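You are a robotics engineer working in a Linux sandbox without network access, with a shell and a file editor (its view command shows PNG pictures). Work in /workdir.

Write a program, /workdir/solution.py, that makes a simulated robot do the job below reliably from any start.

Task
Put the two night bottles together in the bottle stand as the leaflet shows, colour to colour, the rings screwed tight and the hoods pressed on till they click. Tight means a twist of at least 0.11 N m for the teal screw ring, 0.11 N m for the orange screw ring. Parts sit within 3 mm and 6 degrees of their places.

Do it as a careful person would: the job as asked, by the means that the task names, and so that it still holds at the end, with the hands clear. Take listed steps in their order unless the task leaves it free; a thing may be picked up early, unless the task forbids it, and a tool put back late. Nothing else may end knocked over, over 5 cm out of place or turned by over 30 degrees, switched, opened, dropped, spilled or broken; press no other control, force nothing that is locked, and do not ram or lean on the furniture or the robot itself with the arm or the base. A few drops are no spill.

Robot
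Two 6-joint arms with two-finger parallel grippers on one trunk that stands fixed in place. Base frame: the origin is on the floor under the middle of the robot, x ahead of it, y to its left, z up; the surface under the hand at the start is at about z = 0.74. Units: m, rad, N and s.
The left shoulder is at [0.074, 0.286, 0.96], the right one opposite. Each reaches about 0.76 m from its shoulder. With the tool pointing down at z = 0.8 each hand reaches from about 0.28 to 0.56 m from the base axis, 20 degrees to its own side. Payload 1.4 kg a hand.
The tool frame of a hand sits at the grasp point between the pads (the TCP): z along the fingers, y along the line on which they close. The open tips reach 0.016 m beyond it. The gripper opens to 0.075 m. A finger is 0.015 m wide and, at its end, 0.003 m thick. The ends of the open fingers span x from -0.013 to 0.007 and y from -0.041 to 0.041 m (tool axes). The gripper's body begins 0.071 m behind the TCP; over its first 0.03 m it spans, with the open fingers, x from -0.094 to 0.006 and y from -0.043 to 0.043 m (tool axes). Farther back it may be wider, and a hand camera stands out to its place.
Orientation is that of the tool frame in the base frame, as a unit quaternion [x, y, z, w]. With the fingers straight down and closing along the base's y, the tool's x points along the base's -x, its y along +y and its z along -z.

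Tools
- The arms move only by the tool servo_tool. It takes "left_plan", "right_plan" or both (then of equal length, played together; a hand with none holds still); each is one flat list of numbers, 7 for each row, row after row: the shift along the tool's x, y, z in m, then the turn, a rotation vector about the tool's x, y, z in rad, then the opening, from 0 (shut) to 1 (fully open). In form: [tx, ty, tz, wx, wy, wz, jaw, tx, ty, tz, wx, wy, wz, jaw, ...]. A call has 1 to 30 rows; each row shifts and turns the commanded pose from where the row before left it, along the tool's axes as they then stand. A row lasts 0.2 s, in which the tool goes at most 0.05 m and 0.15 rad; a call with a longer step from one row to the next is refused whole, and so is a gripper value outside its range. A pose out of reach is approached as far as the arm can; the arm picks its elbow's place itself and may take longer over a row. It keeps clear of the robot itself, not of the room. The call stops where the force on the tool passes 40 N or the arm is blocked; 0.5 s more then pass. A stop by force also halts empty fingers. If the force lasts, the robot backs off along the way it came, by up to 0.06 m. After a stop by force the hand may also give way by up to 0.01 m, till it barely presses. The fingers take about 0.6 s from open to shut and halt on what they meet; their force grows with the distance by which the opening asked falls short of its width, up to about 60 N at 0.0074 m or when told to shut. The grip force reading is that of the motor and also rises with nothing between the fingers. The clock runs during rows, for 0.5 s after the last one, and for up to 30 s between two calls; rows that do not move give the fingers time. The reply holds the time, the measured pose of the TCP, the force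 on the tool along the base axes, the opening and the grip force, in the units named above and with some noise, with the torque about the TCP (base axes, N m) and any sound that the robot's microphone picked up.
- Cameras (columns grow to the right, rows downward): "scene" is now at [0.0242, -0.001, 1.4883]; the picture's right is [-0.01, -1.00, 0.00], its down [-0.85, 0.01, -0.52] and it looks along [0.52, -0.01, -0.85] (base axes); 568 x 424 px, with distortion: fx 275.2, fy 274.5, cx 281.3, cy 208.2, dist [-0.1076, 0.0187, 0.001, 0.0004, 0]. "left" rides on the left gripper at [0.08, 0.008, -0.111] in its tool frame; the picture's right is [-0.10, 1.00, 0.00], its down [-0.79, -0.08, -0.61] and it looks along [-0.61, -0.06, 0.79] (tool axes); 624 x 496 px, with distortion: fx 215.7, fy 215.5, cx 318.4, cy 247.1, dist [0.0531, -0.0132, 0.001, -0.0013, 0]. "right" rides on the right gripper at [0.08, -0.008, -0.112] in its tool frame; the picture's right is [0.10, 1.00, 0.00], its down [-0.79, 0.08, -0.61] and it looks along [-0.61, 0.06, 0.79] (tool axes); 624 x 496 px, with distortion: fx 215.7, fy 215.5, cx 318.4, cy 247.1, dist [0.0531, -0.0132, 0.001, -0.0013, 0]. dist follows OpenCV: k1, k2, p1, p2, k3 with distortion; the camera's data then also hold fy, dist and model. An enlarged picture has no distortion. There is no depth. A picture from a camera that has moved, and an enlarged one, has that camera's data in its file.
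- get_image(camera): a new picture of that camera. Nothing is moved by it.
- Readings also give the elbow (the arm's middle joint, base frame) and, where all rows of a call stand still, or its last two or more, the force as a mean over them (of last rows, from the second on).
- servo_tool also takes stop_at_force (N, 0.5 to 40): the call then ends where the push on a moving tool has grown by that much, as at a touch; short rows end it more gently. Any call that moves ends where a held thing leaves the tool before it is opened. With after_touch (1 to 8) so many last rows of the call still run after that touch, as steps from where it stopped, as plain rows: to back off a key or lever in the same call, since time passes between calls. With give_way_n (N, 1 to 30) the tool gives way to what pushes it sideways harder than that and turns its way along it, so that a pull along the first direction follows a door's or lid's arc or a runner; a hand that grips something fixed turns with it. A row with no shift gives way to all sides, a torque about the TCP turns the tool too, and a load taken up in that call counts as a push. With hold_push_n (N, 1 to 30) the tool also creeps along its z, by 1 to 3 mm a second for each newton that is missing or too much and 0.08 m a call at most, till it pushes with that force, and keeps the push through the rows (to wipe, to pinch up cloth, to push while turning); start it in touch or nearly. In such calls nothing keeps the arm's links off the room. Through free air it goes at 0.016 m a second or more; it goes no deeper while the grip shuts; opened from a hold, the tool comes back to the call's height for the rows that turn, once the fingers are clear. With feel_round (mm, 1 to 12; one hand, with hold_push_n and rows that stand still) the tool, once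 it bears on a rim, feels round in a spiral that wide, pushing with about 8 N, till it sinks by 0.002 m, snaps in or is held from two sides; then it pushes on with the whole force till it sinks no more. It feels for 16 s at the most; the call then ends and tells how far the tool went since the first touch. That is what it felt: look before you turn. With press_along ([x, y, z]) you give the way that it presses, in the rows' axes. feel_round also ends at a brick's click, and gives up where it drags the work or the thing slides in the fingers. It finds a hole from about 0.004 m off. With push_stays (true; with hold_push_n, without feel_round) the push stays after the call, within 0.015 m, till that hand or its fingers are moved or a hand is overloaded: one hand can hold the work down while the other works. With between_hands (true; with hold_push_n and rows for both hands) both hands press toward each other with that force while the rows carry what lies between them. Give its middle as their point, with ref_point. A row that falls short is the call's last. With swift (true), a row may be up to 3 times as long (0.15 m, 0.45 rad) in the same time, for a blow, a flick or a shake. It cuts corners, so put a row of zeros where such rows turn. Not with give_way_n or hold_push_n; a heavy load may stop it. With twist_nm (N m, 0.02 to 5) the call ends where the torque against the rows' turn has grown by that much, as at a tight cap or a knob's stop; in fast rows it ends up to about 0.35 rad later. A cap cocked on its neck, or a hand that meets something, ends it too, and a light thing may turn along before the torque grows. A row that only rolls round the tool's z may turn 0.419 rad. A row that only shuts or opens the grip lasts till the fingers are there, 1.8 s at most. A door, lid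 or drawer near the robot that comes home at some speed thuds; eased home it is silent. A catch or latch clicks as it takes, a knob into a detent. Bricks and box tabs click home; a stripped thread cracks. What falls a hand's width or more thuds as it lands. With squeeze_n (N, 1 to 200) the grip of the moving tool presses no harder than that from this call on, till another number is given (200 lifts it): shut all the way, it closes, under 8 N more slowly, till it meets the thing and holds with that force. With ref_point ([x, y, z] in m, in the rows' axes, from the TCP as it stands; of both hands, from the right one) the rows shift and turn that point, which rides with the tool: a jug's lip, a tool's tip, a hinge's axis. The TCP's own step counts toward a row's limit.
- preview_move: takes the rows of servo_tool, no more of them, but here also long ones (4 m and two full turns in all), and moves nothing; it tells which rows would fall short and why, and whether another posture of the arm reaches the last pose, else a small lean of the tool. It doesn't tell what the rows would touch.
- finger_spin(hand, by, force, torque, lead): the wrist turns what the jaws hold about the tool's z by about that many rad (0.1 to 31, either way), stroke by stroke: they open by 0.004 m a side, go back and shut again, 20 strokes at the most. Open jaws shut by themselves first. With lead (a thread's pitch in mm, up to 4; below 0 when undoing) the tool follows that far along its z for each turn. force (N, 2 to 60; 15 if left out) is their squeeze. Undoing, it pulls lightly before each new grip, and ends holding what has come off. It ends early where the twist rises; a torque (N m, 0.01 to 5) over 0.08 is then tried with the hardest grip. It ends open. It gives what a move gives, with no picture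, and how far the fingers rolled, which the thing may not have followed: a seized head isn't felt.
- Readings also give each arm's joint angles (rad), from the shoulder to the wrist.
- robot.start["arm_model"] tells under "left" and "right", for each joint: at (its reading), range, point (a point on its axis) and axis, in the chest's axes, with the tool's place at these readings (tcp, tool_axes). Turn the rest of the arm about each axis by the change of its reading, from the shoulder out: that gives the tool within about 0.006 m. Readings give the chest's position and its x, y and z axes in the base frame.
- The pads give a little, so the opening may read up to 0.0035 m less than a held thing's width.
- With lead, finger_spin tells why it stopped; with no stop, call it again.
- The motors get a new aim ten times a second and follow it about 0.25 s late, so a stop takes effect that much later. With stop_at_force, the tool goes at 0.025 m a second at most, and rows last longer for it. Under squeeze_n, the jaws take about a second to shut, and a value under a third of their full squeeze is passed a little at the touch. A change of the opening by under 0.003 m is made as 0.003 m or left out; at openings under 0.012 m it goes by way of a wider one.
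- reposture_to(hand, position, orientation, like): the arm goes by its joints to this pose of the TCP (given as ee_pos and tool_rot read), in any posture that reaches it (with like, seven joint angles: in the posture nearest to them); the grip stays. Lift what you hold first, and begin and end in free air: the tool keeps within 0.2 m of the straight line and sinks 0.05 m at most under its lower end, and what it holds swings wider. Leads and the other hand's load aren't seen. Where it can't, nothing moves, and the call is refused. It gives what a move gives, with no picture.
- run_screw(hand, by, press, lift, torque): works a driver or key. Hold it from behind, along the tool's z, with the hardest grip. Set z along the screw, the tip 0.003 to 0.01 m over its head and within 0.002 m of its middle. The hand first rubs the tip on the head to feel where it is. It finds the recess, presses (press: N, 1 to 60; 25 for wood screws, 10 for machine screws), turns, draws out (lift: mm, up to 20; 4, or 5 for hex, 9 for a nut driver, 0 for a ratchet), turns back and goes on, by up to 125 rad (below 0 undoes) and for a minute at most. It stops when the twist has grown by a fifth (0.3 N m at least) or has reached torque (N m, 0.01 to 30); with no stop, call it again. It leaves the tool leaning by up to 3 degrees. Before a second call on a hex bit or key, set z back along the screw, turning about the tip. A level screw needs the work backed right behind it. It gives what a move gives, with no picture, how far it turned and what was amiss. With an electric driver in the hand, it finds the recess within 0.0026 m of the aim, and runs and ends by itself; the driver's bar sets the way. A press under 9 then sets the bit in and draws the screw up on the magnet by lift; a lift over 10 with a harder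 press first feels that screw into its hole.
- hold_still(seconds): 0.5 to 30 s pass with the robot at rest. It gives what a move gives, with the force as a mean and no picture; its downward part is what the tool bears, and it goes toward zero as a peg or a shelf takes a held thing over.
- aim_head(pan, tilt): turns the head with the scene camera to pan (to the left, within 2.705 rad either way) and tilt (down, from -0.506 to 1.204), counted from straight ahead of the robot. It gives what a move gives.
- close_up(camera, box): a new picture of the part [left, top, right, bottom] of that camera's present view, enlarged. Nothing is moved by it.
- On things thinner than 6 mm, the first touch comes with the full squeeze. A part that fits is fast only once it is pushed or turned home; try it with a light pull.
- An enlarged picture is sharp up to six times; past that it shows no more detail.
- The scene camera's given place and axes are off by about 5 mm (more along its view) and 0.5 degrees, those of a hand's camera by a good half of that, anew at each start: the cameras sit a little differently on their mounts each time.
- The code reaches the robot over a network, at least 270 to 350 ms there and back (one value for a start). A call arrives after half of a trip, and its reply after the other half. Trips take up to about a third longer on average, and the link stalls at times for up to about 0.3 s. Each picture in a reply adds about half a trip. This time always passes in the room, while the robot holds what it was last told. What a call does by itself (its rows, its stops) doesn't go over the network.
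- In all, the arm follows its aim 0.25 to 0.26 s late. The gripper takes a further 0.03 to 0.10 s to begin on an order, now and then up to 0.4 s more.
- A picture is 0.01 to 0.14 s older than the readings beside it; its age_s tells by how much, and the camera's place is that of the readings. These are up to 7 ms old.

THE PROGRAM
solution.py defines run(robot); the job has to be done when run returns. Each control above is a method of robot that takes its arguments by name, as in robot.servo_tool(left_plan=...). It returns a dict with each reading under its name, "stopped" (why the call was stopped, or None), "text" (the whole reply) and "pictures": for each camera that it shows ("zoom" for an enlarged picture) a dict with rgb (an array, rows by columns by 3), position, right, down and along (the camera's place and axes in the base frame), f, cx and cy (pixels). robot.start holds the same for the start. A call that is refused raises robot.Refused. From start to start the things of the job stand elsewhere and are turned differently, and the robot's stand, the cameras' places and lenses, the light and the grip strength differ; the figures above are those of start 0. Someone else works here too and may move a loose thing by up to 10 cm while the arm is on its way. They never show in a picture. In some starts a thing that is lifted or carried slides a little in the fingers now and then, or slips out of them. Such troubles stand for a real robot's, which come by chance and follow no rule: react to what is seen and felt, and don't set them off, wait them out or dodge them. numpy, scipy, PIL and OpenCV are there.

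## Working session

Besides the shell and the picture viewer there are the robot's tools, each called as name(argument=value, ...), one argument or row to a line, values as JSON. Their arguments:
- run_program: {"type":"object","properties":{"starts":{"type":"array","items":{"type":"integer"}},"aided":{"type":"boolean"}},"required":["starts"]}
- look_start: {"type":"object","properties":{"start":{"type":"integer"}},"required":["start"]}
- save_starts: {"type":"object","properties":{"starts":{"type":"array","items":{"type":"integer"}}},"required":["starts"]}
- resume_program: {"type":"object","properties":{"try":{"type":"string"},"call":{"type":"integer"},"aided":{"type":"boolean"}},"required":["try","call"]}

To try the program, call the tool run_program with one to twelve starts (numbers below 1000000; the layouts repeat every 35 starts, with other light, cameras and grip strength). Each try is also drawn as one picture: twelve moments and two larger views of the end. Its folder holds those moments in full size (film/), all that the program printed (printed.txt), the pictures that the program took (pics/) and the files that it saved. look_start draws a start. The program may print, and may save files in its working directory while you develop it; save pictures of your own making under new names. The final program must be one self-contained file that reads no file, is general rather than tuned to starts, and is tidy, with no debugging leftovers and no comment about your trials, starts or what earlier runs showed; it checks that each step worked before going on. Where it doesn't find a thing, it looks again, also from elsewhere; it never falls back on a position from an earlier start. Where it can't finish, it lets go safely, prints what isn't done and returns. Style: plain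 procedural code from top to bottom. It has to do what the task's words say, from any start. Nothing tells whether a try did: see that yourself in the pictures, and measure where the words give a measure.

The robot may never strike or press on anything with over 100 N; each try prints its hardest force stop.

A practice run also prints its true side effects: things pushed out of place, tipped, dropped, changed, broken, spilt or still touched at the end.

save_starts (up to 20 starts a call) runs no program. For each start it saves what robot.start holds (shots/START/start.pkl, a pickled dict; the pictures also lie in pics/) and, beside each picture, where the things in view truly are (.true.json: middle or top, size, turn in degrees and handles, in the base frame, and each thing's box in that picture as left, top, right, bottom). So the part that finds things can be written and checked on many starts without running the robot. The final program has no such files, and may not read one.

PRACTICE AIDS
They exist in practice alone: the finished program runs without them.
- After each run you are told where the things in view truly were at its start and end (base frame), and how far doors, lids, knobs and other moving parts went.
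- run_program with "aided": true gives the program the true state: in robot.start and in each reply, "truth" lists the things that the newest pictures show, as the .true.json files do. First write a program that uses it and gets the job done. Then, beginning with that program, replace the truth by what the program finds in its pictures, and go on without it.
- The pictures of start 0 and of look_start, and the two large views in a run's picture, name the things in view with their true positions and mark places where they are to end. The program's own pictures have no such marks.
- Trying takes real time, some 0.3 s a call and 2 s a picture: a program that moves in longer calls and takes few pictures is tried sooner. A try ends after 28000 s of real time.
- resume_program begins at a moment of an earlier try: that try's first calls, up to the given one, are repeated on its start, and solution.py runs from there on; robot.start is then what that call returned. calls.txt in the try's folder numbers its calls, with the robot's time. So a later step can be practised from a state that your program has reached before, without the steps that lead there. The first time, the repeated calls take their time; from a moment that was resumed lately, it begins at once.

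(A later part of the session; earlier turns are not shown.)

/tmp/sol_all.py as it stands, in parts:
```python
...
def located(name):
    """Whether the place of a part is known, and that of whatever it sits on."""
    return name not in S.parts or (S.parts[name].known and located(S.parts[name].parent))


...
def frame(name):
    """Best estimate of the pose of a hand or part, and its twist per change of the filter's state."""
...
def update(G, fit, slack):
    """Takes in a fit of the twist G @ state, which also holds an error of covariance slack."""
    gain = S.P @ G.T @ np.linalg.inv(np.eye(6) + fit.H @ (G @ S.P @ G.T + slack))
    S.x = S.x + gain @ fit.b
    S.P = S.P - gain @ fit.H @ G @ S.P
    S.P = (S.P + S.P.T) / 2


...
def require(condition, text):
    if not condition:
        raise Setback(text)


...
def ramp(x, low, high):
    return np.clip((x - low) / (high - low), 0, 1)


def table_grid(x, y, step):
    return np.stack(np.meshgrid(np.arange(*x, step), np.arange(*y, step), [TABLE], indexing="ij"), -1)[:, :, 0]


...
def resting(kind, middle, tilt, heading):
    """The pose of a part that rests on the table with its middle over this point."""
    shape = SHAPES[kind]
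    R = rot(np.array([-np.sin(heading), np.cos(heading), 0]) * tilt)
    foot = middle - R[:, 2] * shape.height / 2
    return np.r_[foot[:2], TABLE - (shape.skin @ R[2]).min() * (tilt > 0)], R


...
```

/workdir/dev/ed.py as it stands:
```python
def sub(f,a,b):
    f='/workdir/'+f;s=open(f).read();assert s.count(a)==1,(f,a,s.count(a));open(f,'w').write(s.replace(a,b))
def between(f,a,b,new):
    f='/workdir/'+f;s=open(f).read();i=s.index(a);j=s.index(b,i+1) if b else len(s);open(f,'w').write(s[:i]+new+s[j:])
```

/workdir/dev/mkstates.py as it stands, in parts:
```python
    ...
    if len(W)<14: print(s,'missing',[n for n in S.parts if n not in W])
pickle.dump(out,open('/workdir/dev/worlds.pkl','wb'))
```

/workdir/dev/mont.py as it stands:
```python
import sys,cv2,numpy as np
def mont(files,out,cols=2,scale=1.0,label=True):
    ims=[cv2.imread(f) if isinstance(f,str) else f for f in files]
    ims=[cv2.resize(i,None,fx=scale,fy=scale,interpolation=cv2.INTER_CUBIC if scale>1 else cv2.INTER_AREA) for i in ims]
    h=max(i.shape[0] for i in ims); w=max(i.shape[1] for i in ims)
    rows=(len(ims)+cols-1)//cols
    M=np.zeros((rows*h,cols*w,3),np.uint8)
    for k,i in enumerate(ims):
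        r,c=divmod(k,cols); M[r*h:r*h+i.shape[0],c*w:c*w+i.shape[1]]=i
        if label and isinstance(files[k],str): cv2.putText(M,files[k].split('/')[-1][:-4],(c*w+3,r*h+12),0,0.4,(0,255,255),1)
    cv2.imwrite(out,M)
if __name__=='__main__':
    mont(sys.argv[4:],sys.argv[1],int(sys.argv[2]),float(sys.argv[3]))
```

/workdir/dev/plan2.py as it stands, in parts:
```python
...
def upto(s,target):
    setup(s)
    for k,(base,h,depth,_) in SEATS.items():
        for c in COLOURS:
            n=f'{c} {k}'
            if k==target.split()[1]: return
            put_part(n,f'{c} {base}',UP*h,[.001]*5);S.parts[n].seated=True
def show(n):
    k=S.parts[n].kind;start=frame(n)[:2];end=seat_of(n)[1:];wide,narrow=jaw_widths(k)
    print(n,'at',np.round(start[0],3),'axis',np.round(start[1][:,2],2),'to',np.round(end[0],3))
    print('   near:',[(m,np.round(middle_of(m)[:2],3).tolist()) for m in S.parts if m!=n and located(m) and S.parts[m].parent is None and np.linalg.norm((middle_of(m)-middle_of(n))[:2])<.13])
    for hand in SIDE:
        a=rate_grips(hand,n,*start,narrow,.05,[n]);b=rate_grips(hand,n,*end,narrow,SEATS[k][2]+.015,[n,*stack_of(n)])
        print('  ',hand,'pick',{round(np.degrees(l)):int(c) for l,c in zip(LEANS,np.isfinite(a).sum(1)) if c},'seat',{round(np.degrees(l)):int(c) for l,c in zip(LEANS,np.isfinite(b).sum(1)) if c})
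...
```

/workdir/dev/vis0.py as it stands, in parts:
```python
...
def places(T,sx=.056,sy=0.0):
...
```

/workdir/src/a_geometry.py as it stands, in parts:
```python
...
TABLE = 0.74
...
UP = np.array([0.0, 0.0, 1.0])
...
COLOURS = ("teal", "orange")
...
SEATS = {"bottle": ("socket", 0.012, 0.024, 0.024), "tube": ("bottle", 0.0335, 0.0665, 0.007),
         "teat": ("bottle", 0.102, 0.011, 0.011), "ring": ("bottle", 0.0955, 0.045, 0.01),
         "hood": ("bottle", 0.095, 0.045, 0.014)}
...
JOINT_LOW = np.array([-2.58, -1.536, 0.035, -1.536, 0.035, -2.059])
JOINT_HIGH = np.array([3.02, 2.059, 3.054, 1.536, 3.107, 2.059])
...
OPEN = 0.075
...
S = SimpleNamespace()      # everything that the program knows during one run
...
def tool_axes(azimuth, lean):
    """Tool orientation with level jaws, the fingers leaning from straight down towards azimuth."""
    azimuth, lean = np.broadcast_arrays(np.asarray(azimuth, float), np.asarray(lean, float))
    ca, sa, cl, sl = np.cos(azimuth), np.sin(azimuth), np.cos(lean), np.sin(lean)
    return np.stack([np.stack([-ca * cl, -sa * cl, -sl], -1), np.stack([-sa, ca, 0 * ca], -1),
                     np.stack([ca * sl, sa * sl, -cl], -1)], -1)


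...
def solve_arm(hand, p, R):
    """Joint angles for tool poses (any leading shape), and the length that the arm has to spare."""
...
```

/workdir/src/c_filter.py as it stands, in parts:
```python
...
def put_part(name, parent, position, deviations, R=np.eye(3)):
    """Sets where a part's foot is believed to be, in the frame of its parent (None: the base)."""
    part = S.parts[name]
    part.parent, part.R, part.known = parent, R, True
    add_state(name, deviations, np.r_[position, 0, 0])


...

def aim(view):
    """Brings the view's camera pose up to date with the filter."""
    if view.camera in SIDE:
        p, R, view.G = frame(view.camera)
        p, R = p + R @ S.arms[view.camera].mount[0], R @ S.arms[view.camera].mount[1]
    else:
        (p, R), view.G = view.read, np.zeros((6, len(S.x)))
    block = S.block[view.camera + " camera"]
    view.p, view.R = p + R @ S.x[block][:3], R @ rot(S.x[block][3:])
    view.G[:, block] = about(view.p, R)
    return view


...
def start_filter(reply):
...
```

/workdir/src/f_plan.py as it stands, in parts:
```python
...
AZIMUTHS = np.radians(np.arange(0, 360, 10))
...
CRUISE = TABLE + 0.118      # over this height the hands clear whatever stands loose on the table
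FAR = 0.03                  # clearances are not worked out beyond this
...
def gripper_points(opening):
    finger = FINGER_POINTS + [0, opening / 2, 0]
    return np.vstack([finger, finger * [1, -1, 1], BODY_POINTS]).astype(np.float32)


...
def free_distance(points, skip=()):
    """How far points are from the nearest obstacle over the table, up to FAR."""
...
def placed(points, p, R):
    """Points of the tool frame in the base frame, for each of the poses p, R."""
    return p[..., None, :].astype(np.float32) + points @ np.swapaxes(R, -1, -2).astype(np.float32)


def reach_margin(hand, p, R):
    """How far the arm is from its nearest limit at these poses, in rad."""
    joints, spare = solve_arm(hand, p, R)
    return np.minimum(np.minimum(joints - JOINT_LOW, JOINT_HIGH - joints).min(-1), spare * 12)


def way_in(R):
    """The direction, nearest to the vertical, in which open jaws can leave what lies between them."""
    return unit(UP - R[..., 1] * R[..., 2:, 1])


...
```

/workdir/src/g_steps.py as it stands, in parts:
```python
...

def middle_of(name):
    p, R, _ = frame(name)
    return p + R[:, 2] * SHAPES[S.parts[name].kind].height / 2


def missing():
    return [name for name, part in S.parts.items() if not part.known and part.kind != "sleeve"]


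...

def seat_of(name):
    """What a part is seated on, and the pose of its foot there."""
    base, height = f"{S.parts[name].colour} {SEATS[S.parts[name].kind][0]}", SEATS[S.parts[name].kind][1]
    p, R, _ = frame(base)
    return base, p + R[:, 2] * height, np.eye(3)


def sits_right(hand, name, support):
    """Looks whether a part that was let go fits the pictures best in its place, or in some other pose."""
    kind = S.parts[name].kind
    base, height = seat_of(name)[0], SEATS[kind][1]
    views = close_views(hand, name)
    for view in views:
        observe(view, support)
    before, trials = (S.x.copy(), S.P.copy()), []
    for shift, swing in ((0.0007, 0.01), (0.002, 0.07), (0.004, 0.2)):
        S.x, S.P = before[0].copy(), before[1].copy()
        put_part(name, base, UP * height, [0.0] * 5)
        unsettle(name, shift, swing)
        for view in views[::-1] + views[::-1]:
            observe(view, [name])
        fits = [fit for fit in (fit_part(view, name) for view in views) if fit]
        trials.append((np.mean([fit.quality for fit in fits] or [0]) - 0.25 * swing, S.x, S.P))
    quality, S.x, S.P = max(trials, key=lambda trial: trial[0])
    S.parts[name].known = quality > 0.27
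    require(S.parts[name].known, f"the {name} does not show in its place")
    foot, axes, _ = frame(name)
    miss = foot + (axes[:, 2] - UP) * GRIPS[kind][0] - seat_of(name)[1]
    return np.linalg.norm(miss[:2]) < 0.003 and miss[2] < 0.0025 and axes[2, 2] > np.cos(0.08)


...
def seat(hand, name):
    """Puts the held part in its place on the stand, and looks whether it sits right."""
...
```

```bash
cd /workdir/dev; sed -n '/#104 pick/,/#119 pick/p' ../runs/024_start3/log.txt | cut -c1-220; tail -12 ../runs/024_start3/log.txt | cut -c1-200; cat > st1.py <<'E'
from plan2 import *
def restore(run,n):
    S.__dict__.update(pickle.load(open(f'/workdir/runs/{run}/state_{n}.pkl','rb')))
if __name__=='__main__':
    restore(sys.argv[1],sys.argv[2])
    for n in S.parts: print(n,S.parts[n].parent,S.parts[n].known,np.round(frame(n)[0],3) if located(n) else '',np.round(frame(n)[1][:,2],2) if located(n) else '')
    show(sys.argv[3])
E
python3 st1.py 024_start3 175 "teal tube"; sed -n '/#237 CHECK/,/#272/p' ../runs/024_start1/log.txt | cut -c1-200
```

```text
#104 pick teal tube right lean 10 az 10 cost 0.5 open 44.4
#105  travel left [250.0, 500.0, 1000.0] miss [-1.0, 1.4, -0.1] F [-2.4, -1.8, -1.5] T [0.0, -0.04, 0.02] o 0.0749/0.1
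#106  travel right [379.6, -238.9, 925.5] miss [0.8, -1.6, -0.4] F [1.4, 0.1, 1.2] T [0.09, 0.05, 0.06] o 0.0442/0.0
#107  check right ttub:0.73/2 orin:0.71/0 tbot:0.74/2 tsoc:0.64/1 ttea:0.88/0 obot:0.69/0 osoc:0.68/2 ohoo:0.69/6 trin:0.69/0 otea:0.92/0 otub:0.78/1 thoo:0.77/4 missing []
#112   appr 45.0 True miss [-0.0, 0.6, 1.0] rot 0.3 F [1.5, 0.4, 1.0] T [0.01, 0.02, -0.04] o 0.0442/0.1
#113  look teal tube ttub:0.10/1! x  [-0.0, -0.0] true [286, -247, 780] t179 est-true [95.1, 7.7, -0.6]
#113 PRINT the teal tube is not where it was
#113 CHECKPOINT fit_in orange tube t 219.5 cpu 13
#114  travel right [250.0, -500.0, 1000.0] miss [-1.3, -0.8, 1.4] F [-0.5, 0.4, -2.0] T [-0.04, 0.02, -0.04] o 0.0442/0.1
#118  check scene trin:0.79/0 obot:0.88/1 osoc:0.62/0 otub:0.74/0 osle:0.77/1 otea:0.87/0 thoo:0.64/0 missing ['teal tube']
#118  check scene tbot:0.91/1 tsoc:0.71/1 trin:0.80/0 obot:0.90/1 osoc:0.67/0 orin:0.79/0 ttea:0.88/0 otub:0.78/0 ohoo:0.82/0 osle:0.78/1 tsle:0.79/3 otea:0.84/0 thoo:0.61/0 missing ['teal tube']
#118  check scene tbot:0.90/1 tsoc:0.71/0 obot:0.93/1 osoc:0.66/0 orin:0.79/0 ttea:0.90/0 ohoo:0.83/0 osle:0.79/1 tsle:0.75/1 missing ['teal tube']
#118   found teal tube [286.9, -240.2, 779.5] tilt 179 true [286, -247, 779] t180 est-true [0.9, 6.8, 0.5]
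#118  search scene missing []
#119 pick orange tube left lean 20 az 350 cost 0.9 open 44.4
#175 CHECKPOINT fit_in teal tube t 332.8 cpu 20
#175 PRINT the teal tube can't be reached
#175 CHECKPOINT fit_in teal tube t 332.8 cpu 20
#175 PRINT the teal tube can't be reached
#175 CHECKPOINT fit_in teal tube t 332.8 cpu 20
#175 PRINT the teal tube can't be reached
#175 CHECKPOINT fit_in teal tube t 332.8 cpu 20
#175 PRINT the teal tube can't be reached
#177  travel left [250.0, 500.0, 1000.0] miss [-0.4, -0.2, 1.2] F [1.4, 1.0, 0.2] T [0.02, 0.0, 0.02] o 0.0358/0.2
#178  travel right [250.0, -500.0, 1000.0] miss [-2.9, -1.5, 2.5] F [0.1, 0.3, -2.0] T [0.0, -0.07, 0.07] o 0.0749/0.1
#178 PRINT Not done: teal tube, teal teat, orange teat, teal ring, orange ring, teal hood, orange hood
#178 END t 347.6 cpu 20
teal socket None True [ 0.327 -0.079  0.74 ] [-0.  0.  1.]
teal bottle teal socket True [ 0.327 -0.079  0.752] [0. 0. 1.]
teal tube None True [ 0.287 -0.241  0.819] [ 0. -0. -1.]
teal teat None True [ 0.493 -0.267  0.74 ] [-0. -0.  1.]
teal ring None True [0.338 0.087 0.74 ] [-0. -0.  1.]
teal hood None True [0.555 0.339 0.74 ] [-0. -0.  1.]
teal sleeve None True [ 0.617 -0.078  0.74 ] [-0.  0.  1.]
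orange socket None True [ 0.428 -0.036  0.74 ] [-0. -0.  1.]
orange bottle orange socket True [ 0.428 -0.036  0.752] [ 0. -0.  1.]
orange tube orange bottle True [ 0.428 -0.036  0.786] [ 0. -0.  1.]
orange teat None True [0.624 0.102 0.74 ] [-0. -0.  1.]
orange ring None True [ 0.405 -0.198  0.74 ] [-0.  0.  1.]
orange hood None True [ 0.574 -0.176  0.739] [-0. -0.  1.]
orange sleeve None True [ 0.617 -0.011  0.74 ] [-0. -0.  1.]
teal tube at [ 0.287 -0.241  0.819] axis [ 0. -0. -1.] to [ 0.327 -0.079  0.786]
   near: [('orange ring', [0.405, -0.198])]
   left pick {} seat {-30: 5, -15: 6, 0: 2, 10: 12, 20: 16, 28: 16, 36: 9, 43: 9, 50: 9, 58: 9, 68: 9, 78: 8, 90: 2}
   right pick {} seat {-30: 12, -15: 14, 0: 25, 10: 23, 20: 23, 28: 21, 36: 10, 43: 10, 50: 8, 58: 8, 68: 7, 78: 5}
#237 CHECKPOINT seat teal teat t 480.4 cpu 19
#238  travel right [320.3, 91.0, 900.8] miss [-0.9, 0.7, 1.7] F [2.2, 3.7, 0.9] T [-0.04, 0.09, -0.04] o 0.0265/5.6
#239  check right ttea:0.49/9 otub:0.72/2 tbot:0.85/0 tsoc:0.72/1 obot:0.87/1 osoc:0.56/0 orin:0.70/0 tsle:0.77/4 osle:0.70/3 trin:0.61/0 thoo:0.64/2 missing []
#239  watch False
#240  look teal teat tsoc:0.89/5 tbot:0.79/1 ttea:0.31/1 x [11.3, 0.1, 21.3] [0.2, -7.0] true [316, 82, 897] t1 est-true [-1.0, -4.1, -2.8]
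#240   appr 24.0 True miss [5.0, 12.9, 2.1] rot 5.7 F [2.2, 3.7, 0.9] T [-0.04, 0.09, -0.04] o 0.0265/5.6
#241  look teal teat tsoc:0.91/2 tbot:0.78/0 ttea:0.31/0 x [10.9, 0.1, 21.8] [0.2, -8.3] true [316, 82, 897] t1 est-true [-1.1, -4.1, -3.7]
#245   appr 13.0 True miss [-2.5, -5.3, 1.5] rot 1.8 F [-0.8, -2.0, -0.3] T [0.33, -0.17, -0.09] o 0.0265/5.7
#246   TEXT right hand out of reach, approached as far as the arm can: row 2 (row 2: joint 4 at its end (1 is at the shoulder); short by 0.004 m and 0.0 rad)
#246   rise F [0.4, -0.4, -1.8] T [0.3, -0.17, -0.04] o 0.0265/5.8
#246   appr 13.0 True miss [-1.7, -5.7, 1.2] rot 1.8 F [0.4, -0.4, -1.8] T [0.3, -0.17, -0.04] o 0.0265/5.8
#247   TEXT right hand out of reach, approached as far as the arm can: row 4 (row 4: joint 4 at its end (1 is at the shoulder); short by 0.005 m and 0.0 rad)
#247   rise F [3.9, 6.4, -0.7] T [0.11, -0.05, -0.02] o 0.0265/5.3
#249   appr 13.0 True miss [4.1, 5.0, 1.0] rot 0.8 F [3.8, 6.2, -0.3] T [0.14, -0.01, -0.07] o 0.0265/5.3
#250   TEXT right hand out of reach, approached as far as the arm can: row 4 (row 4: joint 4 at its end (1 is at the shoulder); short by 0.005 m and 0.0 rad)
#250   rise F [-0.8, -1.5, -2.1] T [0.26, -0.07, -0.02] o 0.0265/5.6
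#252   appr 13.0 True miss [4.0, 7.3, -0.0] rot 1.1 F [3.1, 5.0, -0.0] T [0.09, -0.03, 0.0] o 0.0265/6.2
#252 PRINT the right hand does not get to its place
#253   TEXT right hand out of reach, approached as far as the arm can: row 1 (row 1: joint 4 at its end (1 is at the shoulder); short by 0.009 m and 0.0 rad)
#253 CHECKPOINT fit_in teal teat t 511.1 cpu 20
#253 CHECKPOINT seat teal teat t 511.1 cpu 20
#255  travel right [309.9, 92.2, 902.4] miss [-1.5, 2.7, 0.4] F [3.1, 5.1, 0.8] T [-0.09, -0.01, -0.04] o 0.0265/5.8
#256  check right ttea:0.65/4 otub:0.91/6 ttub:0.65/0 obot:0.75/0 tbot:0.81/4 osoc:0.76/1 tsoc:0.67/0 orin:0.70/1 missing []
#256  watch False
#257  look teal teat tsoc:0.87/4 tbot:0.84/2 ttub:0.42/1! ttea:0.48/1 x [5.6, 0.1, 18.4] [0.2, -7.6] true [314, 76, 899] t8 est-true [6.5, 2.1, 1.7]
#259   appr 24.0 True miss [1.3, -0.4, 3.8] rot 0.3 F [1.0, 0.9, 0.9] T [-0.03, -0.03, -0.02] o 0.0265/5.2
#260  look teal teat tsoc:0.86/2 tbot:0.78/2 ttub:0.59/1 ttea:0.61/4 x [5.2, 0.1, 17.9] [0.2, -4.4] true [312, 87, 892] t7 est-true [4.8, 2.5, 0.2]
#263   appr 13.0 True miss [0.3, -0.3, 0.2] rot 0.2 F [-2.9, -4.5, -0.6] T [0.0, -0.07, -0.01] o 0.0265/4.9
#267   appr 0 True miss [0.5, 0.4, 0.7] rot 0.5 F [1.5, 3.5, 4.1] T [-0.05, 0.03, -0.05] o 0.0307/9.8
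#268  look teal teat tsoc:0.87/0 tbot:0.73/3 ttub:0.68/4 ttea:0.54/3 x [5.6, 0.1, 17.4] [0.2, -7.7] true [314, 87, 873] t3 est-true [6.8, 2.0, 1.0]
#268   unload from [316.0, 89.9, 873.0] F [1.5, 3.5, 4.1] T [-0.05, 0.03, -0.05] o 0.0307/9.8
#269   unloaded [316.1, 91.1, 873.5] F [-1.1, -2.0, 0.9] T [-0.01, 0.04, -0.04] o 0.0307/9.3
#270   jaws 44.6 F [-3.2, -5.5, -0.8] T [0.01, -0.02, -0.05] o 0.0447/0.1
#271   rise F [-2.3, -5.1, -1.7] T [0.01, -0.06, -0.01] o 0.0447/0.1
#272  sits True teal teat tsoc:0.88/2 tbot:0.75/1 ttub:0.57/1 ttea:0.58/0 x [-1.2, -0.9, 101.3] [0.8, 0.6] true [315, 87, 873] t0 est-true [3.7, 2.6, -0.7]
```

```bash
cd /workdir; ls runs/024_start1/pics | sed -n '1,5p'; ls runs/024_start1/o2[3-7]*; python3 dev/mont.py v/m.png 3 0.8 runs/024_start1/o240.jpg runs/024_start1/o257.jpg runs/024_start1/o268.jpg runs/024_start4/o229.jpg runs/024_start4/o230.jpg runs/024_start4/o272.jpg 2>&1 | tail -1; grep -n "look teal teat\|look orange teat" runs/024_start[24]/log.txt | cut -c1-230
```

```text
000_left.json
000_left.png
000_right.json
000_right.png
000_scene.json
runs/024_start1/o239.jpg
runs/024_start1/o240.jpg
runs/024_start1/o241.jpg
runs/024_start1/o256.jpg
runs/024_start1/o257.jpg
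runs/024_start1/o260.jpg
runs/024_start1/o268.jpg
runs/024_start1/o272.jpg
runs/024_start1/o276.jpg

runs/024_start2/log.txt:158:#243  look teal teat ttea:0.67/0 x  [0.0, -0.0] true [424, -68, 759] t0 est-true [1.5, 2.7, -0.0]
runs/024_start2/log.txt:160:#246  look teal teat ttea:0.65/2 x  [0.0, -0.0] true [424, -68, 759] t0 est-true [0.7, 2.1, -0.0]
runs/024_start2/log.txt:170:#259  look teal teat tbot:0.68/4 ttub:0.62/2 ttea:0.65/0 | tsoc:0.89/2 tbot:0.72/2 ttub:0.71/5 ttea:0.84/2 x [6.9, -0.1, 22.0] [-0.0, 0.9] true [511, 157, 897] t1 est-true [0.1, 2.2, -0.8]
runs/024_start2/log.txt:172:#261  look teal teat tbot:0.69/2 ttub:0.63/1 ttea:0.68/0 | tsoc:0.90/2 tbot:0.69/3 ttub:0.69/1 ttea:0.82/2 x [6.8, -0.1, 21.8] [-0.1, 0.7] true [511, 157, 897] t1 est-true [-0.0, 2.3, -0.6]
runs/024_start2/log.txt:175:#271  look teal teat tbot:0.66/0 ttub:0.52/3 ttea:0.69/0 | tsoc:0.92/9 tbot:0.64/5 ttub:0.85/2 ttea:0.80/7 x [7.2, -0.1, 21.3] [-0.1, 1.2] true [513, 154, 875] t1 est-true [-0.7, 3.1, -0.5]
runs/024_start2/log.txt:187:#285  look orange teat otea:0.61/1 x  [0.0, -0.0] true [538, 479, 759] t0 est-true [-1.3, 2.8, 0.0]
runs/024_start2/log.txt:189:#288  look orange teat otea:0.61/0 x  [0.0, 0.0] true [538, 479, 759] t0 est-true [-1.6, 3.4, 0.0]
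runs/024_start2/log.txt:199:#302  look orange teat obot:0.62/4 otub:0.65/3 otea:0.62/1 | osoc:0.89/3 obot:0.62/0 otub:0.69/3 otea:0.83/3 x [5.9, 0.0, 21.2] [-0.2, 0.5] true [505, 43, 897] t0 est-true [1.4, 3.7, -1.0]
runs/024_start2/log.txt:201:#304  look orange teat obot:0.61/3 otub:0.46/2 otea:0.62/0 | osoc:0.92/2 obot:0.59/0 otub:0.70/1 otea:0.85/0 x [5.6, 0.0, 21.0] [-0.2, 0.0] true [505, 43, 897] t0 est-true [1.4, 3.7, -0.9]
runs/024_start2/log.txt:206:#319  look orange teat obot:0.62/0 otub:0.90/3 otea:0.59/4 | osoc:0.93/10 obot:0.62/4 otub:0.77/2 otea:0.68/2 x [6.2, -0.0, 21.1] [-0.2, -4.2] true [509, 44, 874] t1 est-true [-0.7, 3.5, -1.8]
runs/024_start4/log.txt:146:#215  look teal teat ttea:0.61/0 x  [0.0, -0.0] true [667, 432, 759] t0 est-true [-4.9, 9.4, -0.1]
runs/024_start4/log.txt:148:#218  look teal teat ttea:0.66/0 x  [0.0, -0.0] true [667, 432, 759] t0 est-true [-5.1, 9.9, -0.1]
runs/024_start4/log.txt:158:#232  look teal teat tbot:0.56/1 ttub:0.71/4 ttea:0.65/1 | tsoc:0.95/7 tbot:0.62/6 ttub:0.74/4 ttea:0.84/0 x [14.2, 0.1, 22.6] [0.1, 1.1] true [393, 103, 889] t2 est-true [-1.7, 9.9, 0.4]
runs/024_start4/log.txt:160:#234  look teal teat tbot:0.60/0 ttub:0.66/2 ttea:0.64/0 | tsoc:0.96/4 tbot:0.66/6 ttub:0.78/1 ttea:0.84/0 x [14.1, 0.1, 22.7] [0.1, 1.1] true [393, 103, 889] t2 est-true [-1.7, 9.9, 0.4]
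runs/024_start4/log.txt:165:#247  look teal teat tbot:0.71/1 ttub:0.75/1 ttea:0.32/7 | tsoc:0.93/6 tbot:0.62/19 ttub:0.49/2 ttea:0.47/6 x [15.8, 0.1, 22.4] [0.1, -0.7] true [399, 98, 876] t9 est-true [-4.4, 10.9, -3.5]
runs/024_start4/log.txt:177:#262  look orange teat otea:0.63/0 x  [0.0, -0.0] true [652, 13, 759] t0 est-true [-0.2, 11.3, -0.2]
runs/024_start4/log.txt:179:#265  look orange teat otea:0.74/0 x  [0.0, -0.0] true [652, 13, 759] t0 est-true [-0.2, 11.0, -0.2]
runs/024_start4/log.txt:192:#285  look orange teat otub:0.61/2 otea:0.66/1 | osoc:0.96/2 obot:0.66/3 otub:0.68/7 otea:0.82/0 x [6.9, -0.0, 21.5] [-0.0, 0.8] true [497, 147, 902] t0 est-true [-1.6, 9.8, 0.0]
runs/024_start4/log.txt:194:#288  look orange teat otub:0.67/1 otea:0.65/0 | osoc:0.95/2 obot:0.68/4 otub:0.64/2 otea:0.78/0 x [6.6, 0.0, 21.7] [0.0, 0.6] true [496, 148, 895] t0 est-true [-2.1, 9.5, 0.0]
runs/024_start4/log.txt:197:#298  look orange teat obot:0.77/0 otub:0.88/7 otea:0.64/0 | osoc:0.95/4 obot:0.65/5 otub:0.90/0 otea:0.71/1 x [6.4, 0.0, 21.8] [0.0, 0.2] true [496, 149, 875] t1 est-true [-2.2, 9.7, -0.2]
```

```bash
cd /workdir; python3 dev/mont.py v/m.png 3 0.8 runs/024_start1/o240.jpg runs/024_start1/o257.jpg runs/024_start1/o268.jpg runs/024_start4/o231.jpg runs/024_start4/o246.jpg runs/024_start4/o247.jpg; grep -n "watch" runs/024_start[1234]/log.txt | grep -c True;  grep -n "watch" runs/024_start[1234]/log.txt | grep False; sed -n 160,170p runs/024_start4/log.txt | cut -c1-200
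```

```text
42
runs/024_start1/log.txt:102:#146  watch False
runs/024_start1/log.txt:163:#239  watch False
runs/024_start1/log.txt:183:#256  watch False
runs/024_start3/log.txt:38:#30  watch False
#234  look teal teat tbot:0.60/0 ttub:0.66/2 ttea:0.64/0 | tsoc:0.96/4 tbot:0.66/6 ttub:0.78/1 ttea:0.84/0 x [14.1, 0.1, 22.7] [0.1, 1.1] true [393, 103, 889] t2 est-true [-1.7, 9.9, 0.4]
#235   appr 13.0 True miss [0.5, -1.1, -0.1] rot 0.3 F [3.0, -1.1, 0.0] T [0.02, 0.07, -0.07] o 0.026/6.6
#236   rise F [-0.0, 0.3, -3.4] T [-0.01, -0.04, -0.02] o 0.026/5.8
#241   appr 13.0 True miss [-0.1, 0.2, 0.3] rot 0.3 F [-0.9, 1.1, 1.4] T [0.04, 0.04, 0.0] o 0.026/6.6
#245   appr 0 True miss [-3.1, 1.5, -0.6] rot 0.9 F [-0.8, -0.0, 3.6] T [0.07, -0.01, -0.03] o 0.0306/9.0
#247  look teal teat tbot:0.71/1 ttub:0.75/1 ttea:0.32/7 | tsoc:0.93/6 tbot:0.62/19 ttub:0.49/2 ttea:0.47/6 x [15.8, 0.1, 22.4] [0.1, -0.7] true [399, 98, 876] t9 est-true [-4.4, 10.9, -3.5]
#247   unload from [391.2, 110.8, 880.5] F [-0.8, -0.0, 3.6] T [0.07, -0.01, -0.03] o 0.0306/9.0
#247   unloaded [391.2, 110.8, 880.5] F [-0.8, -0.0, 3.6] T [0.07, -0.01, -0.03] o 0.0306/9.0
#248   jaws 44.6 F [-1.1, 1.0, 1.3] T [-0.08, -0.06, 0.0] o 0.0446/0.1
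#249   rise F [0.4, 0.2, -2.6] T [-0.03, -0.02, 0.02] o 0.0446/0.1
#251  sits True teal teat tbot:0.71/0 ttub:0.66/1 ttea:0.57/1 | tsoc:0.95/3 tbot:0.63/4 ttub:0.66/2 ttea:0.73/0 x [-0.2, 0.1, 101.0] [-0.0, -0.1] true [395, 100, 873] t0 est-true [-1.7, 9.8, -0.3]
```

View /workdir/v/m.png

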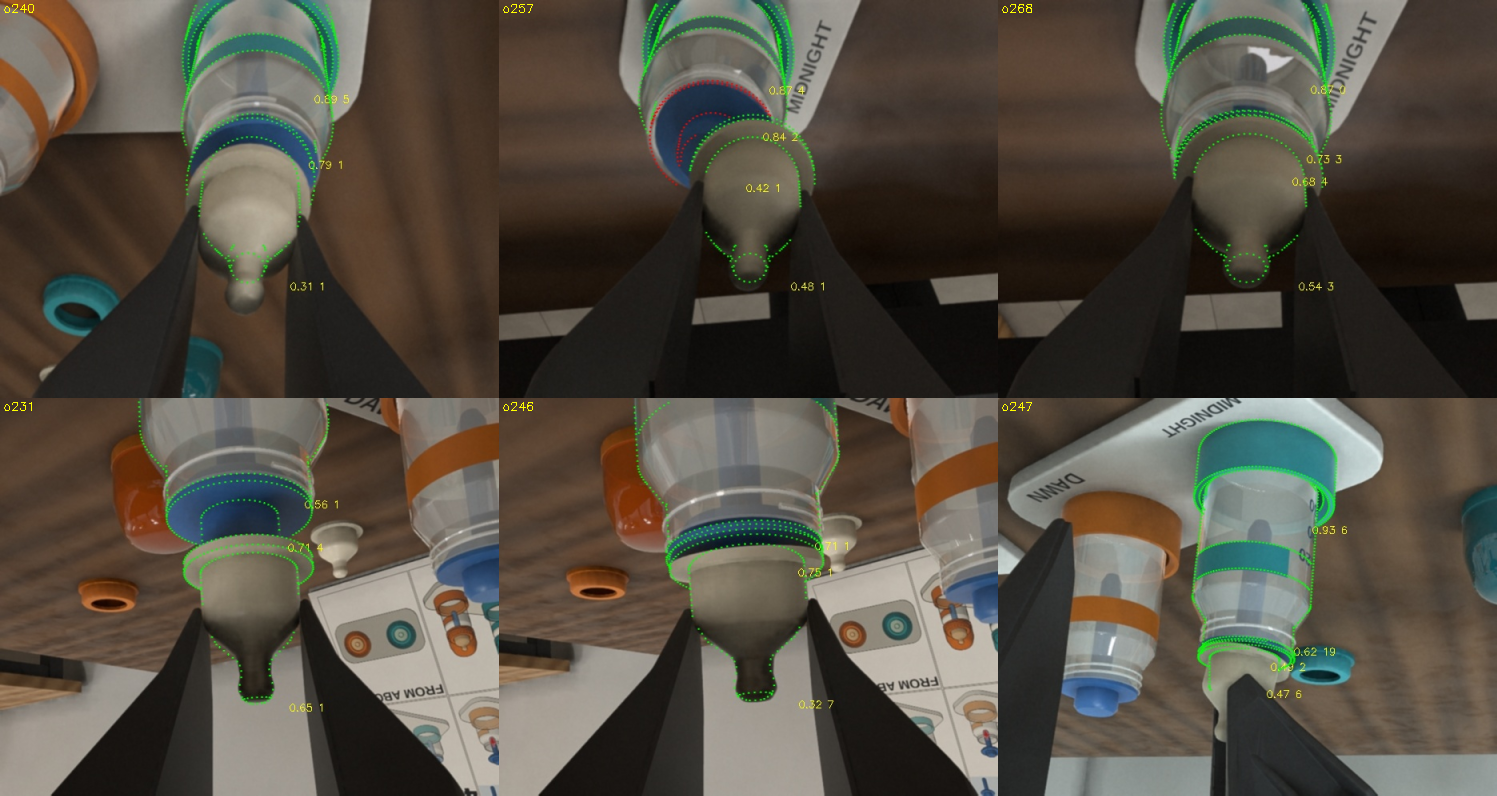

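```bash
cd /workdir/dev; cp -r ../src ../src_v1; python3 - <<'E'
from ed import *
between('src/a_geometry.py','# How a part is gripped','SOFT =','''# The grips: the fingertips' height over the part's foot, its width there, the squeeze in N, and the
# angles between the tool and the part's axis that the part's shape allows.
FROM_ABOVE = np.radians([-30, -15, 0, 10, 20, 28, 36, 43, 50, 58, 68, 78, 90])
ALL_ROUND = np.r_[np.radians([-90, -75, -60, -45]), FROM_ABOVE]
FROM_BELOW = np.radians([-150, -135, -120, -105, 55, 70, 85, 100, 115, 130, 145])
GRIPS = {"bottle": (0.055, 0.055, 25, ALL_ROUND), "tube": (0.0706, 0.0224, 15, FROM_ABOVE),
         "teat": (0.005, 0.0316, 7, FROM_ABOVE), "ring": (0.0073, 0.0503, 15, FROM_ABOVE),
         "hood": (0.014, 0.056, 18, ALL_ROUND), "ring's flange": (-0.006, 0.056, 40, FROM_ABOVE),
         "tube's stem": (0.026, 0.0116, 15, FROM_BELOW),
         "tube's end": (0.008, 0.0116, 15, np.r_[np.radians([-90, 30, 37, 45]), FROM_BELOW])}
SPARE_GRIPS = {"tube": ("tube's stem", "tube's end")}       # good for moving a part, not for fitting it
# Tilts (degrees) at which a part may be let go on the table, each with the tilt that it then settles at.
RELEASES = {"bottle": ((0, 0), (90, 90)), "tube": ((76, 76), (92, 76)), "teat": ((0, 0), (35, 0), (114, 114)),
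            "ring": ((0, 0), (45, 0)), "hood": ((0, 0), (25, 0), (92, 92), (110, 92))}
''')
between('src/f_plan.py','AZIMUTHS =','CRUISE =','AZIMUTHS = np.radians(np.arange(0, 360, 10))\n')
between('src/f_plan.py','def reach_margin','def way_in','''def reach_margin(hand, p, R):
    """How far the arm is from its nearest limit at these poses, in rad, allowing for its readings' error."""
    (now, turned, _), read = frame(hand), S.arms[hand].read
    joints, spare = solve_arm(hand, p + R @ ((read[0] - now) @ turned), R @ (turned.T @ read[1]))
    return np.minimum(np.minimum(joints - JOINT_LOW, JOINT_HIGH - joints).min(-1), spare * 12)


''')
between('src/f_plan.py','def hover_rise','def held_by','''def cruise_rise(points, p, R):
    """How far the tool has to rise for all these points of it to be at the cruising height."""
    return CRUISE - p[..., 2] - (R[..., 2, :] @ points.T).min(-1)


def hover_rise(hand, p, R, least):
    """How far over p the tool hovers: by least, and on to the cruising height as far as the arm reaches."""
    heights = np.linspace(max(least, cruise_rise(gripper_points(OPEN), p, R)), least, 8)
    margins = reach_margin(hand, p + heights[:, None] * UP, np.broadcast_to(R, (8, 3, 3)))
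    return heights[np.argmax(np.minimum(margins, 0.08))]


def grip_table(grip):
    """Tool poses for a grip, in the part's frame, by lean and azimuth."""
    height, width, _, leans = GRIPS[grip]
    R = tool_axes(AZIMUTHS, leans[:, None])
    overlap = np.minimum(0.003 + 0.005 * ramp(np.abs(leans), 0.8, 1.5), width / 3)
    on_axis = np.stack([0.0007 + 0.003 * np.sin(leans), 0 * leans, 0.016 - overlap], -1)
    p = -np.einsum("laij,lj->lai", R, on_axis)
    p[..., 2] = height - (R[..., 2, :] @ np.array([[0.0065, 0, 0.016], [-0.005, 0, 0.016]]).T).min(-1)
    return p, R


def rate(hand, p, R, opening, rise, skip):
    """The cost of working at each of these tool poses and of rising from it; infinite where it can't be done."""
    way = way_in(R)
    margin = np.min([reach_margin(hand, p + shift, R) for shift in (-0.004 * UP, way * 0.04, UP * rise)], 0)
    points = gripper_points(opening)
    need = np.interp(points[:, 2], [-0.06, 0.01], [0.007, 0.002])
    over_table = (p[..., 2:] + R[..., 2, :] @ points.T - TABLE - need).min(-1)
    able = (margin > 0.03) & (way[..., 2] > 0.5) & (R[..., 2, 2] < 0.1) & (over_table > -0.0005)
    path = p[able][:, None] + way[able][:, None] * np.array([0, 0.012, 0.03, 0.055])[:, None]
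    cloud = placed(points, path, R[able][:, None])
    room = np.minimum((free_distance(cloud, skip) - need).min((1, 2), initial=FAR), 4 * over_table[able] + 0.002)
    slant = np.arccos(np.clip(-R[able][:, 2, 2], -1, 1))
    cost = np.full(able.shape, np.inf)
    cost[able] = np.where(room > 0, 0.08 / margin[able] + 2 * ramp(-room, -0.014, 0) ** 2 + slant ** 2 + 0.3 * slant
                          + (R[able][:, 2, 0] > 0) * slant + 2 * R[able][:, 2, 1] ** 2
                          + 0.1 * np.abs(solve_arm(hand, p[able], R[able])[0][:, 5]), np.inf)
    return cost


def jaw_widths(grip):
    """Openings for going round a part: a roomy one and one for tight places."""
    return min(OPEN, GRIPS[grip][1] + 0.022), GRIPS[grip][1] + 0.009


def stack_of(name):
    """The socket that a part belongs on, and what is seated there."""
    names = [f"{S.parts[name].colour} {kind}" for kind in SEATS]
    return [f"{S.parts[name].colour} socket", *(other for other in names if S.parts[other].seated and other != name)]


def seat_of(name):
    """A part's place on the stand: its pose there, what it rests on and goes down past, and how far."""
    below, height, depth, close = SEATS[S.parts[name].kind]
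    base = f"{S.parts[name].colour} {below}"
    return SimpleNamespace(pose=lambda: (frame(base)[0] + UP * height, np.eye(3)), base=base, support=stack_of(name),
                           depth=depth, close=close)


def spot_for(pose):
    """A place on the table, in the form that seat_of gives."""
    return SimpleNamespace(pose=lambda: pose, base=None, support=[], depth=0.02, close=0.0)


def rate_grips(hand, grip, pose, opening, rise, skip):
    """The cost of each tool pose of grip_table on a part at this pose."""
    p, R = grip_table(grip)
    return rate(hand, pose[0] + p @ pose[1].T, pose[1] @ R, opening, rise, skip)


def cheapest(plans):
    return min((plan for plan in plans if plan and np.isfinite(plan.cost)), key=lambda plan: plan.cost, default=None)


def rate_picks(name, pose, grips):
    """The cost of every way to pick up a part at this pose, by hand, grip and opening."""
    skip = [name, *stack_of(name)] if S.parts[name].parent in S.parts else [name]
    return {(hand, grip, opening): rate_grips(hand, grip, pose, opening, 0.045, skip) + extra
            for hand in SIDE for grip in grips for opening, extra in zip(jaw_widths(grip), (0, 0.8))}


def plan_move(name, picks, place):
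    """The best of these picks for taking a part to the place; None if there is none."""
    plans, there = [], {}
    for (hand, grip, opening), cost in picks.items():
        if np.isfinite(cost).any():
            if (hand, grip) not in there:
                there[hand, grip] = rate_grips(hand, grip, place.pose(), jaw_widths(grip)[1], place.depth + 0.015,
                                               [name, *place.support]).min(1, keepdims=True)
            total = cost + there[hand, grip]
            best = np.unravel_index(total.argmin(), total.shape)
            plans.append(SimpleNamespace(cost=total[best], hand=hand, grip=grip, opening=opening, index=best))
    return cheapest(plans)


def free_spots(name):
    """Points on the table that have room round them, the best first."""
    grid = table_grid((0.3, 0.56), (-0.42, 0.43), 0.02).reshape(-1, 3)
    room = np.full(len(grid), 0.13)
    for other, part in S.parts.items():
        if other != name and part.known and part.parent is None:
            size = {"socket": 0.06, "sleeve": 0.04}.get(part.kind, 0.03)
            room = np.minimum(room, np.linalg.norm((grid - middle_of(other))[:, :2], axis=1) - size)
    merit, spots = room - 0.15 * np.linalg.norm(grid - [0.42, 0, TABLE], axis=1), []
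    while len(spots) < 5 and merit.max() > -0.01:
        spots.append(grid[merit.argmax()])
        merit[np.linalg.norm(grid - spots[-1], axis=1) < 0.12] = -1
    return spots


def stopovers(name):
    """Poses in which a part can be let go on the table, by the cost of taking it on from there to its seat."""
    kind, stops = S.parts[name].kind, []
    for spot in free_spots(name):
        for tilt in sorted({settled for _, settled in RELEASES[kind]}):
            for heading in np.radians(np.arange(0, 360, 30)):
                if tilt or not heading:
                    pose = resting(kind, spot, np.radians(tilt), heading)
                    onward = plan_move(name, rate_picks(name, pose, [kind]), seat_of(name))
                stops += [SimpleNamespace(cost=(onward.cost if onward else 12 + tilt / 30) + abs(let_go - tilt) / 30, rest=pose,
                                          place=spot_for(resting(kind, spot, np.radians(let_go), heading)))
                          for let_go, settled in RELEASES[kind] if settled == tilt and (let_go or not heading)]
    return sorted(stops, key=lambda stop: stop.cost)


def plan_pick(name):
    """How to pick a part up, and whether it first has to be put down elsewhere to get a better grip."""
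    kind, pose = S.parts[name].kind, frame(name)[:2]
    picks = rate_picks(name, pose, [kind])
    best, stops = plan_move(name, picks, seat_of(name)), None
    if best is None or best.cost > 4.5:
        picks.update(rate_picks(name, pose, SPARE_GRIPS.get(kind, ())))
        candidates = stopovers(name) if any(np.isfinite(cost).any() for cost in picks.values()) else []
        for stop in candidates:
            if best and best.cost < stop.cost + 1.5:
                break
            plan = plan_move(name, picks, stop.place)
            if plan and (best is None or plan.cost + stop.cost + 0.5 < best.cost):
                best, stops, plan.cost = plan, candidates, plan.cost + stop.cost + 0.5
    require(best is not None, f"the {name} can't be reached")
    return best, stops


''')
E
python3 - <<'E'
import re
f='/workdir/src/g_steps.py';s=open(f).read()
i=s.index('def middle_of');j=s.index('def missing')
m=s[i:j];open(f,'w').write(s[:i]+s[j:])
f='/workdir/src/c_filter.py';s=open(f).read()
open(f,'w').write(s.replace('def aim(view):',m+'def aim(view):'))
f='/workdir/src/g_steps.py';s=open(f).read()
i=s.index('def seat_of');j=s.index('def sits_right')
open(f,'w').write(s[:i]+s[j:])
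E
cat > plan1.py <<'E'
from load import *
WS=pickle.load(open('/workdir/dev/worlds.pkl','rb'));d=pickle.load(open(f'/workdir/shots/0/start.pkl','rb'))
def setup(s):
    W,L=WS[s];start_filter(d);S.leaflet=L if s else None
    for n,(p,R) in W.items(): put_part(n,None,p,[.001]*5,R)
    for p in S.parts.values(): p.seated=False
    for k in('tube','teat'):
        a,b=(f'{c} {k}' for c in COLOURS)
        if a in W and b in W and (W[a][0][1]-W[b][0][1])*(W['teal socket'][0][1]-W['orange socket'][0][1])<0:
            put_part(a,None,W[b][0],[.001]*5,W[b][1]);put_part(b,None,W[a][0],[.001]*5,W[a][1])
def desc(n):
    try: pl,st=plan_pick(n)
    except Setback: return 'NONE'
    return '%s%d/%.1f%s%s'%(pl.hand[0],round(np.degrees(GRIPS[pl.grip][3][pl.index[0]])),pl.cost,'n' if pl.opening<jaw_widths(pl.grip)[0] else '','[%s]'%pl.grip if st else '')
if __name__=='__main__':
  for s in map(int,sys.argv[1:]) if sys.argv[1:] else range(35):
    setup(s);t0=time.time();o=[]
    for k,(base,h,depth,_) in SEATS.items():
        for c in COLOURS:
            n=f'{c} {k}';b=f'{c} {base}'
            if not S.parts[n].known: continue
            o.append(f'{c[0]}{k[:2]}:'+desc(n))
            put_part(n,b,UP*h,[.001]*5);S.parts[n].seated=True
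    print(s,'%.0fs'%(time.time()-t0),' '.join(o))
E
python3 plan1.py 0 5 7 9 10 11 12 16 19 22 26 28 34
```

```text
0 1s tbo:r20/0.7 obo:r28/1.0 ttu:r20/0.9 otu:r43/2.0 tte:l10/0.5 ote:r10/0.4 tri:l10/0.4 ori:r20/0.7 tho:l36/1.6 oho:r20/0.7
5 2s tbo:l10/0.4 obo:r10/0.5 ttu:r28/1.3 otu:l50/2.1 tte:r10/0.5 ote:l20/1.0 tri:l10/0.5 ori:r28/1.1 tho:l20/0.9 oho:r20/0.7
7 2s tbo:l10/0.4 obo:r20/0.7 ttu:NONE otu:l36/1.5 tte:l20/0.7 ote:l20/0.8 tri:l10/0.5 ori:r36/1.4 tho:l10/0.5 oho:l20/0.7
9 10s tbo:l10/0.5 obo:r36/1.4 ttu:r10/0.6 otu:l115/4.6[tube's end] tte:r10/0.5 ote:l20/0.7 tri:l0/0.4 ori:r28/1.0 tho:l0/0.5 oho:r28/1.1
10 2s tbo:l10/0.5 obo:r20/1.0 ttu:r28/1.3 otu:r10/0.5 tte:NONE ote:l20/0.9 tri:l10/0.6 ori:r10/0.5 tho:l10/0.5 oho:r10/0.5
11 8s tbo:l0/0.3 obo:r28/1.2 ttu:r36/7.0n otu:l36/1.4 tte:r20/0.7 ote:l28/1.0 tri:l28/1.0 ori:l20/0.7 tho:l10/0.5 oho:r36/1.4
12 2s tbo:l28/1.0 obo:r20/0.7 ttu:r10/0.7 otu:l20/1.0 tte:r20/0.7 ote:l20/0.7 tri:l50/3.1 ori:r36/1.4 tho:l10/0.5 oho:l20/0.8
16 2s tbo:l50/2.4 obo:r28/1.1 ttu:l20/1.0 otu:r28/1.3 tte:l20/0.7 ote:r28/1.1 tri:r20/0.7 ori:r28/1.1 tho:l28/1.1 oho:r28/1.2
19 9s tbo:l20/0.7 obo:r36/1.4 ttu:r10/0.6 otu:r78/5.1n tte:r20/0.7 ote:l10/0.4 tri:l20/0.9 ori:r20/0.7 tho:l20/0.7 oho:r20/0.7
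22 2s tbo:l10/0.6 obo:r10/0.4 ttu:r78/3.7 otu:l36/1.8 tte:l20/0.8 ote:l0/0.4 tri:l10/0.6 ori:r10/0.7 tho:l20/0.7 oho:r20/0.7
26 2s tbo:l10/0.5 obo:r28/1.1 ttu:l36/1.6 otu:NONE tte:l10/0.6 ote:l28/1.0 tri:l20/0.7 ori:r36/1.5 tho:l20/0.7 oho:r36/1.4
28 2s tbo:l0/0.5 obo:r20/0.8 ttu:r50/3.1 otu:l20/0.8 tte:r10/0.7 ote:l20/0.7 tri:l0/0.3 ori:r28/1.1 tho:l10/0.6 oho:r28/1.0
34 2s tbo:l36/1.4 obo:r20/0.7 ttu:l10/0.5 otu:r-30/4.0 tte:l10/0.4 ote:r20/0.7 tri:l10/0.5 ori:r20/0.7 tho:l10/0.5 oho:r50/2.6
```

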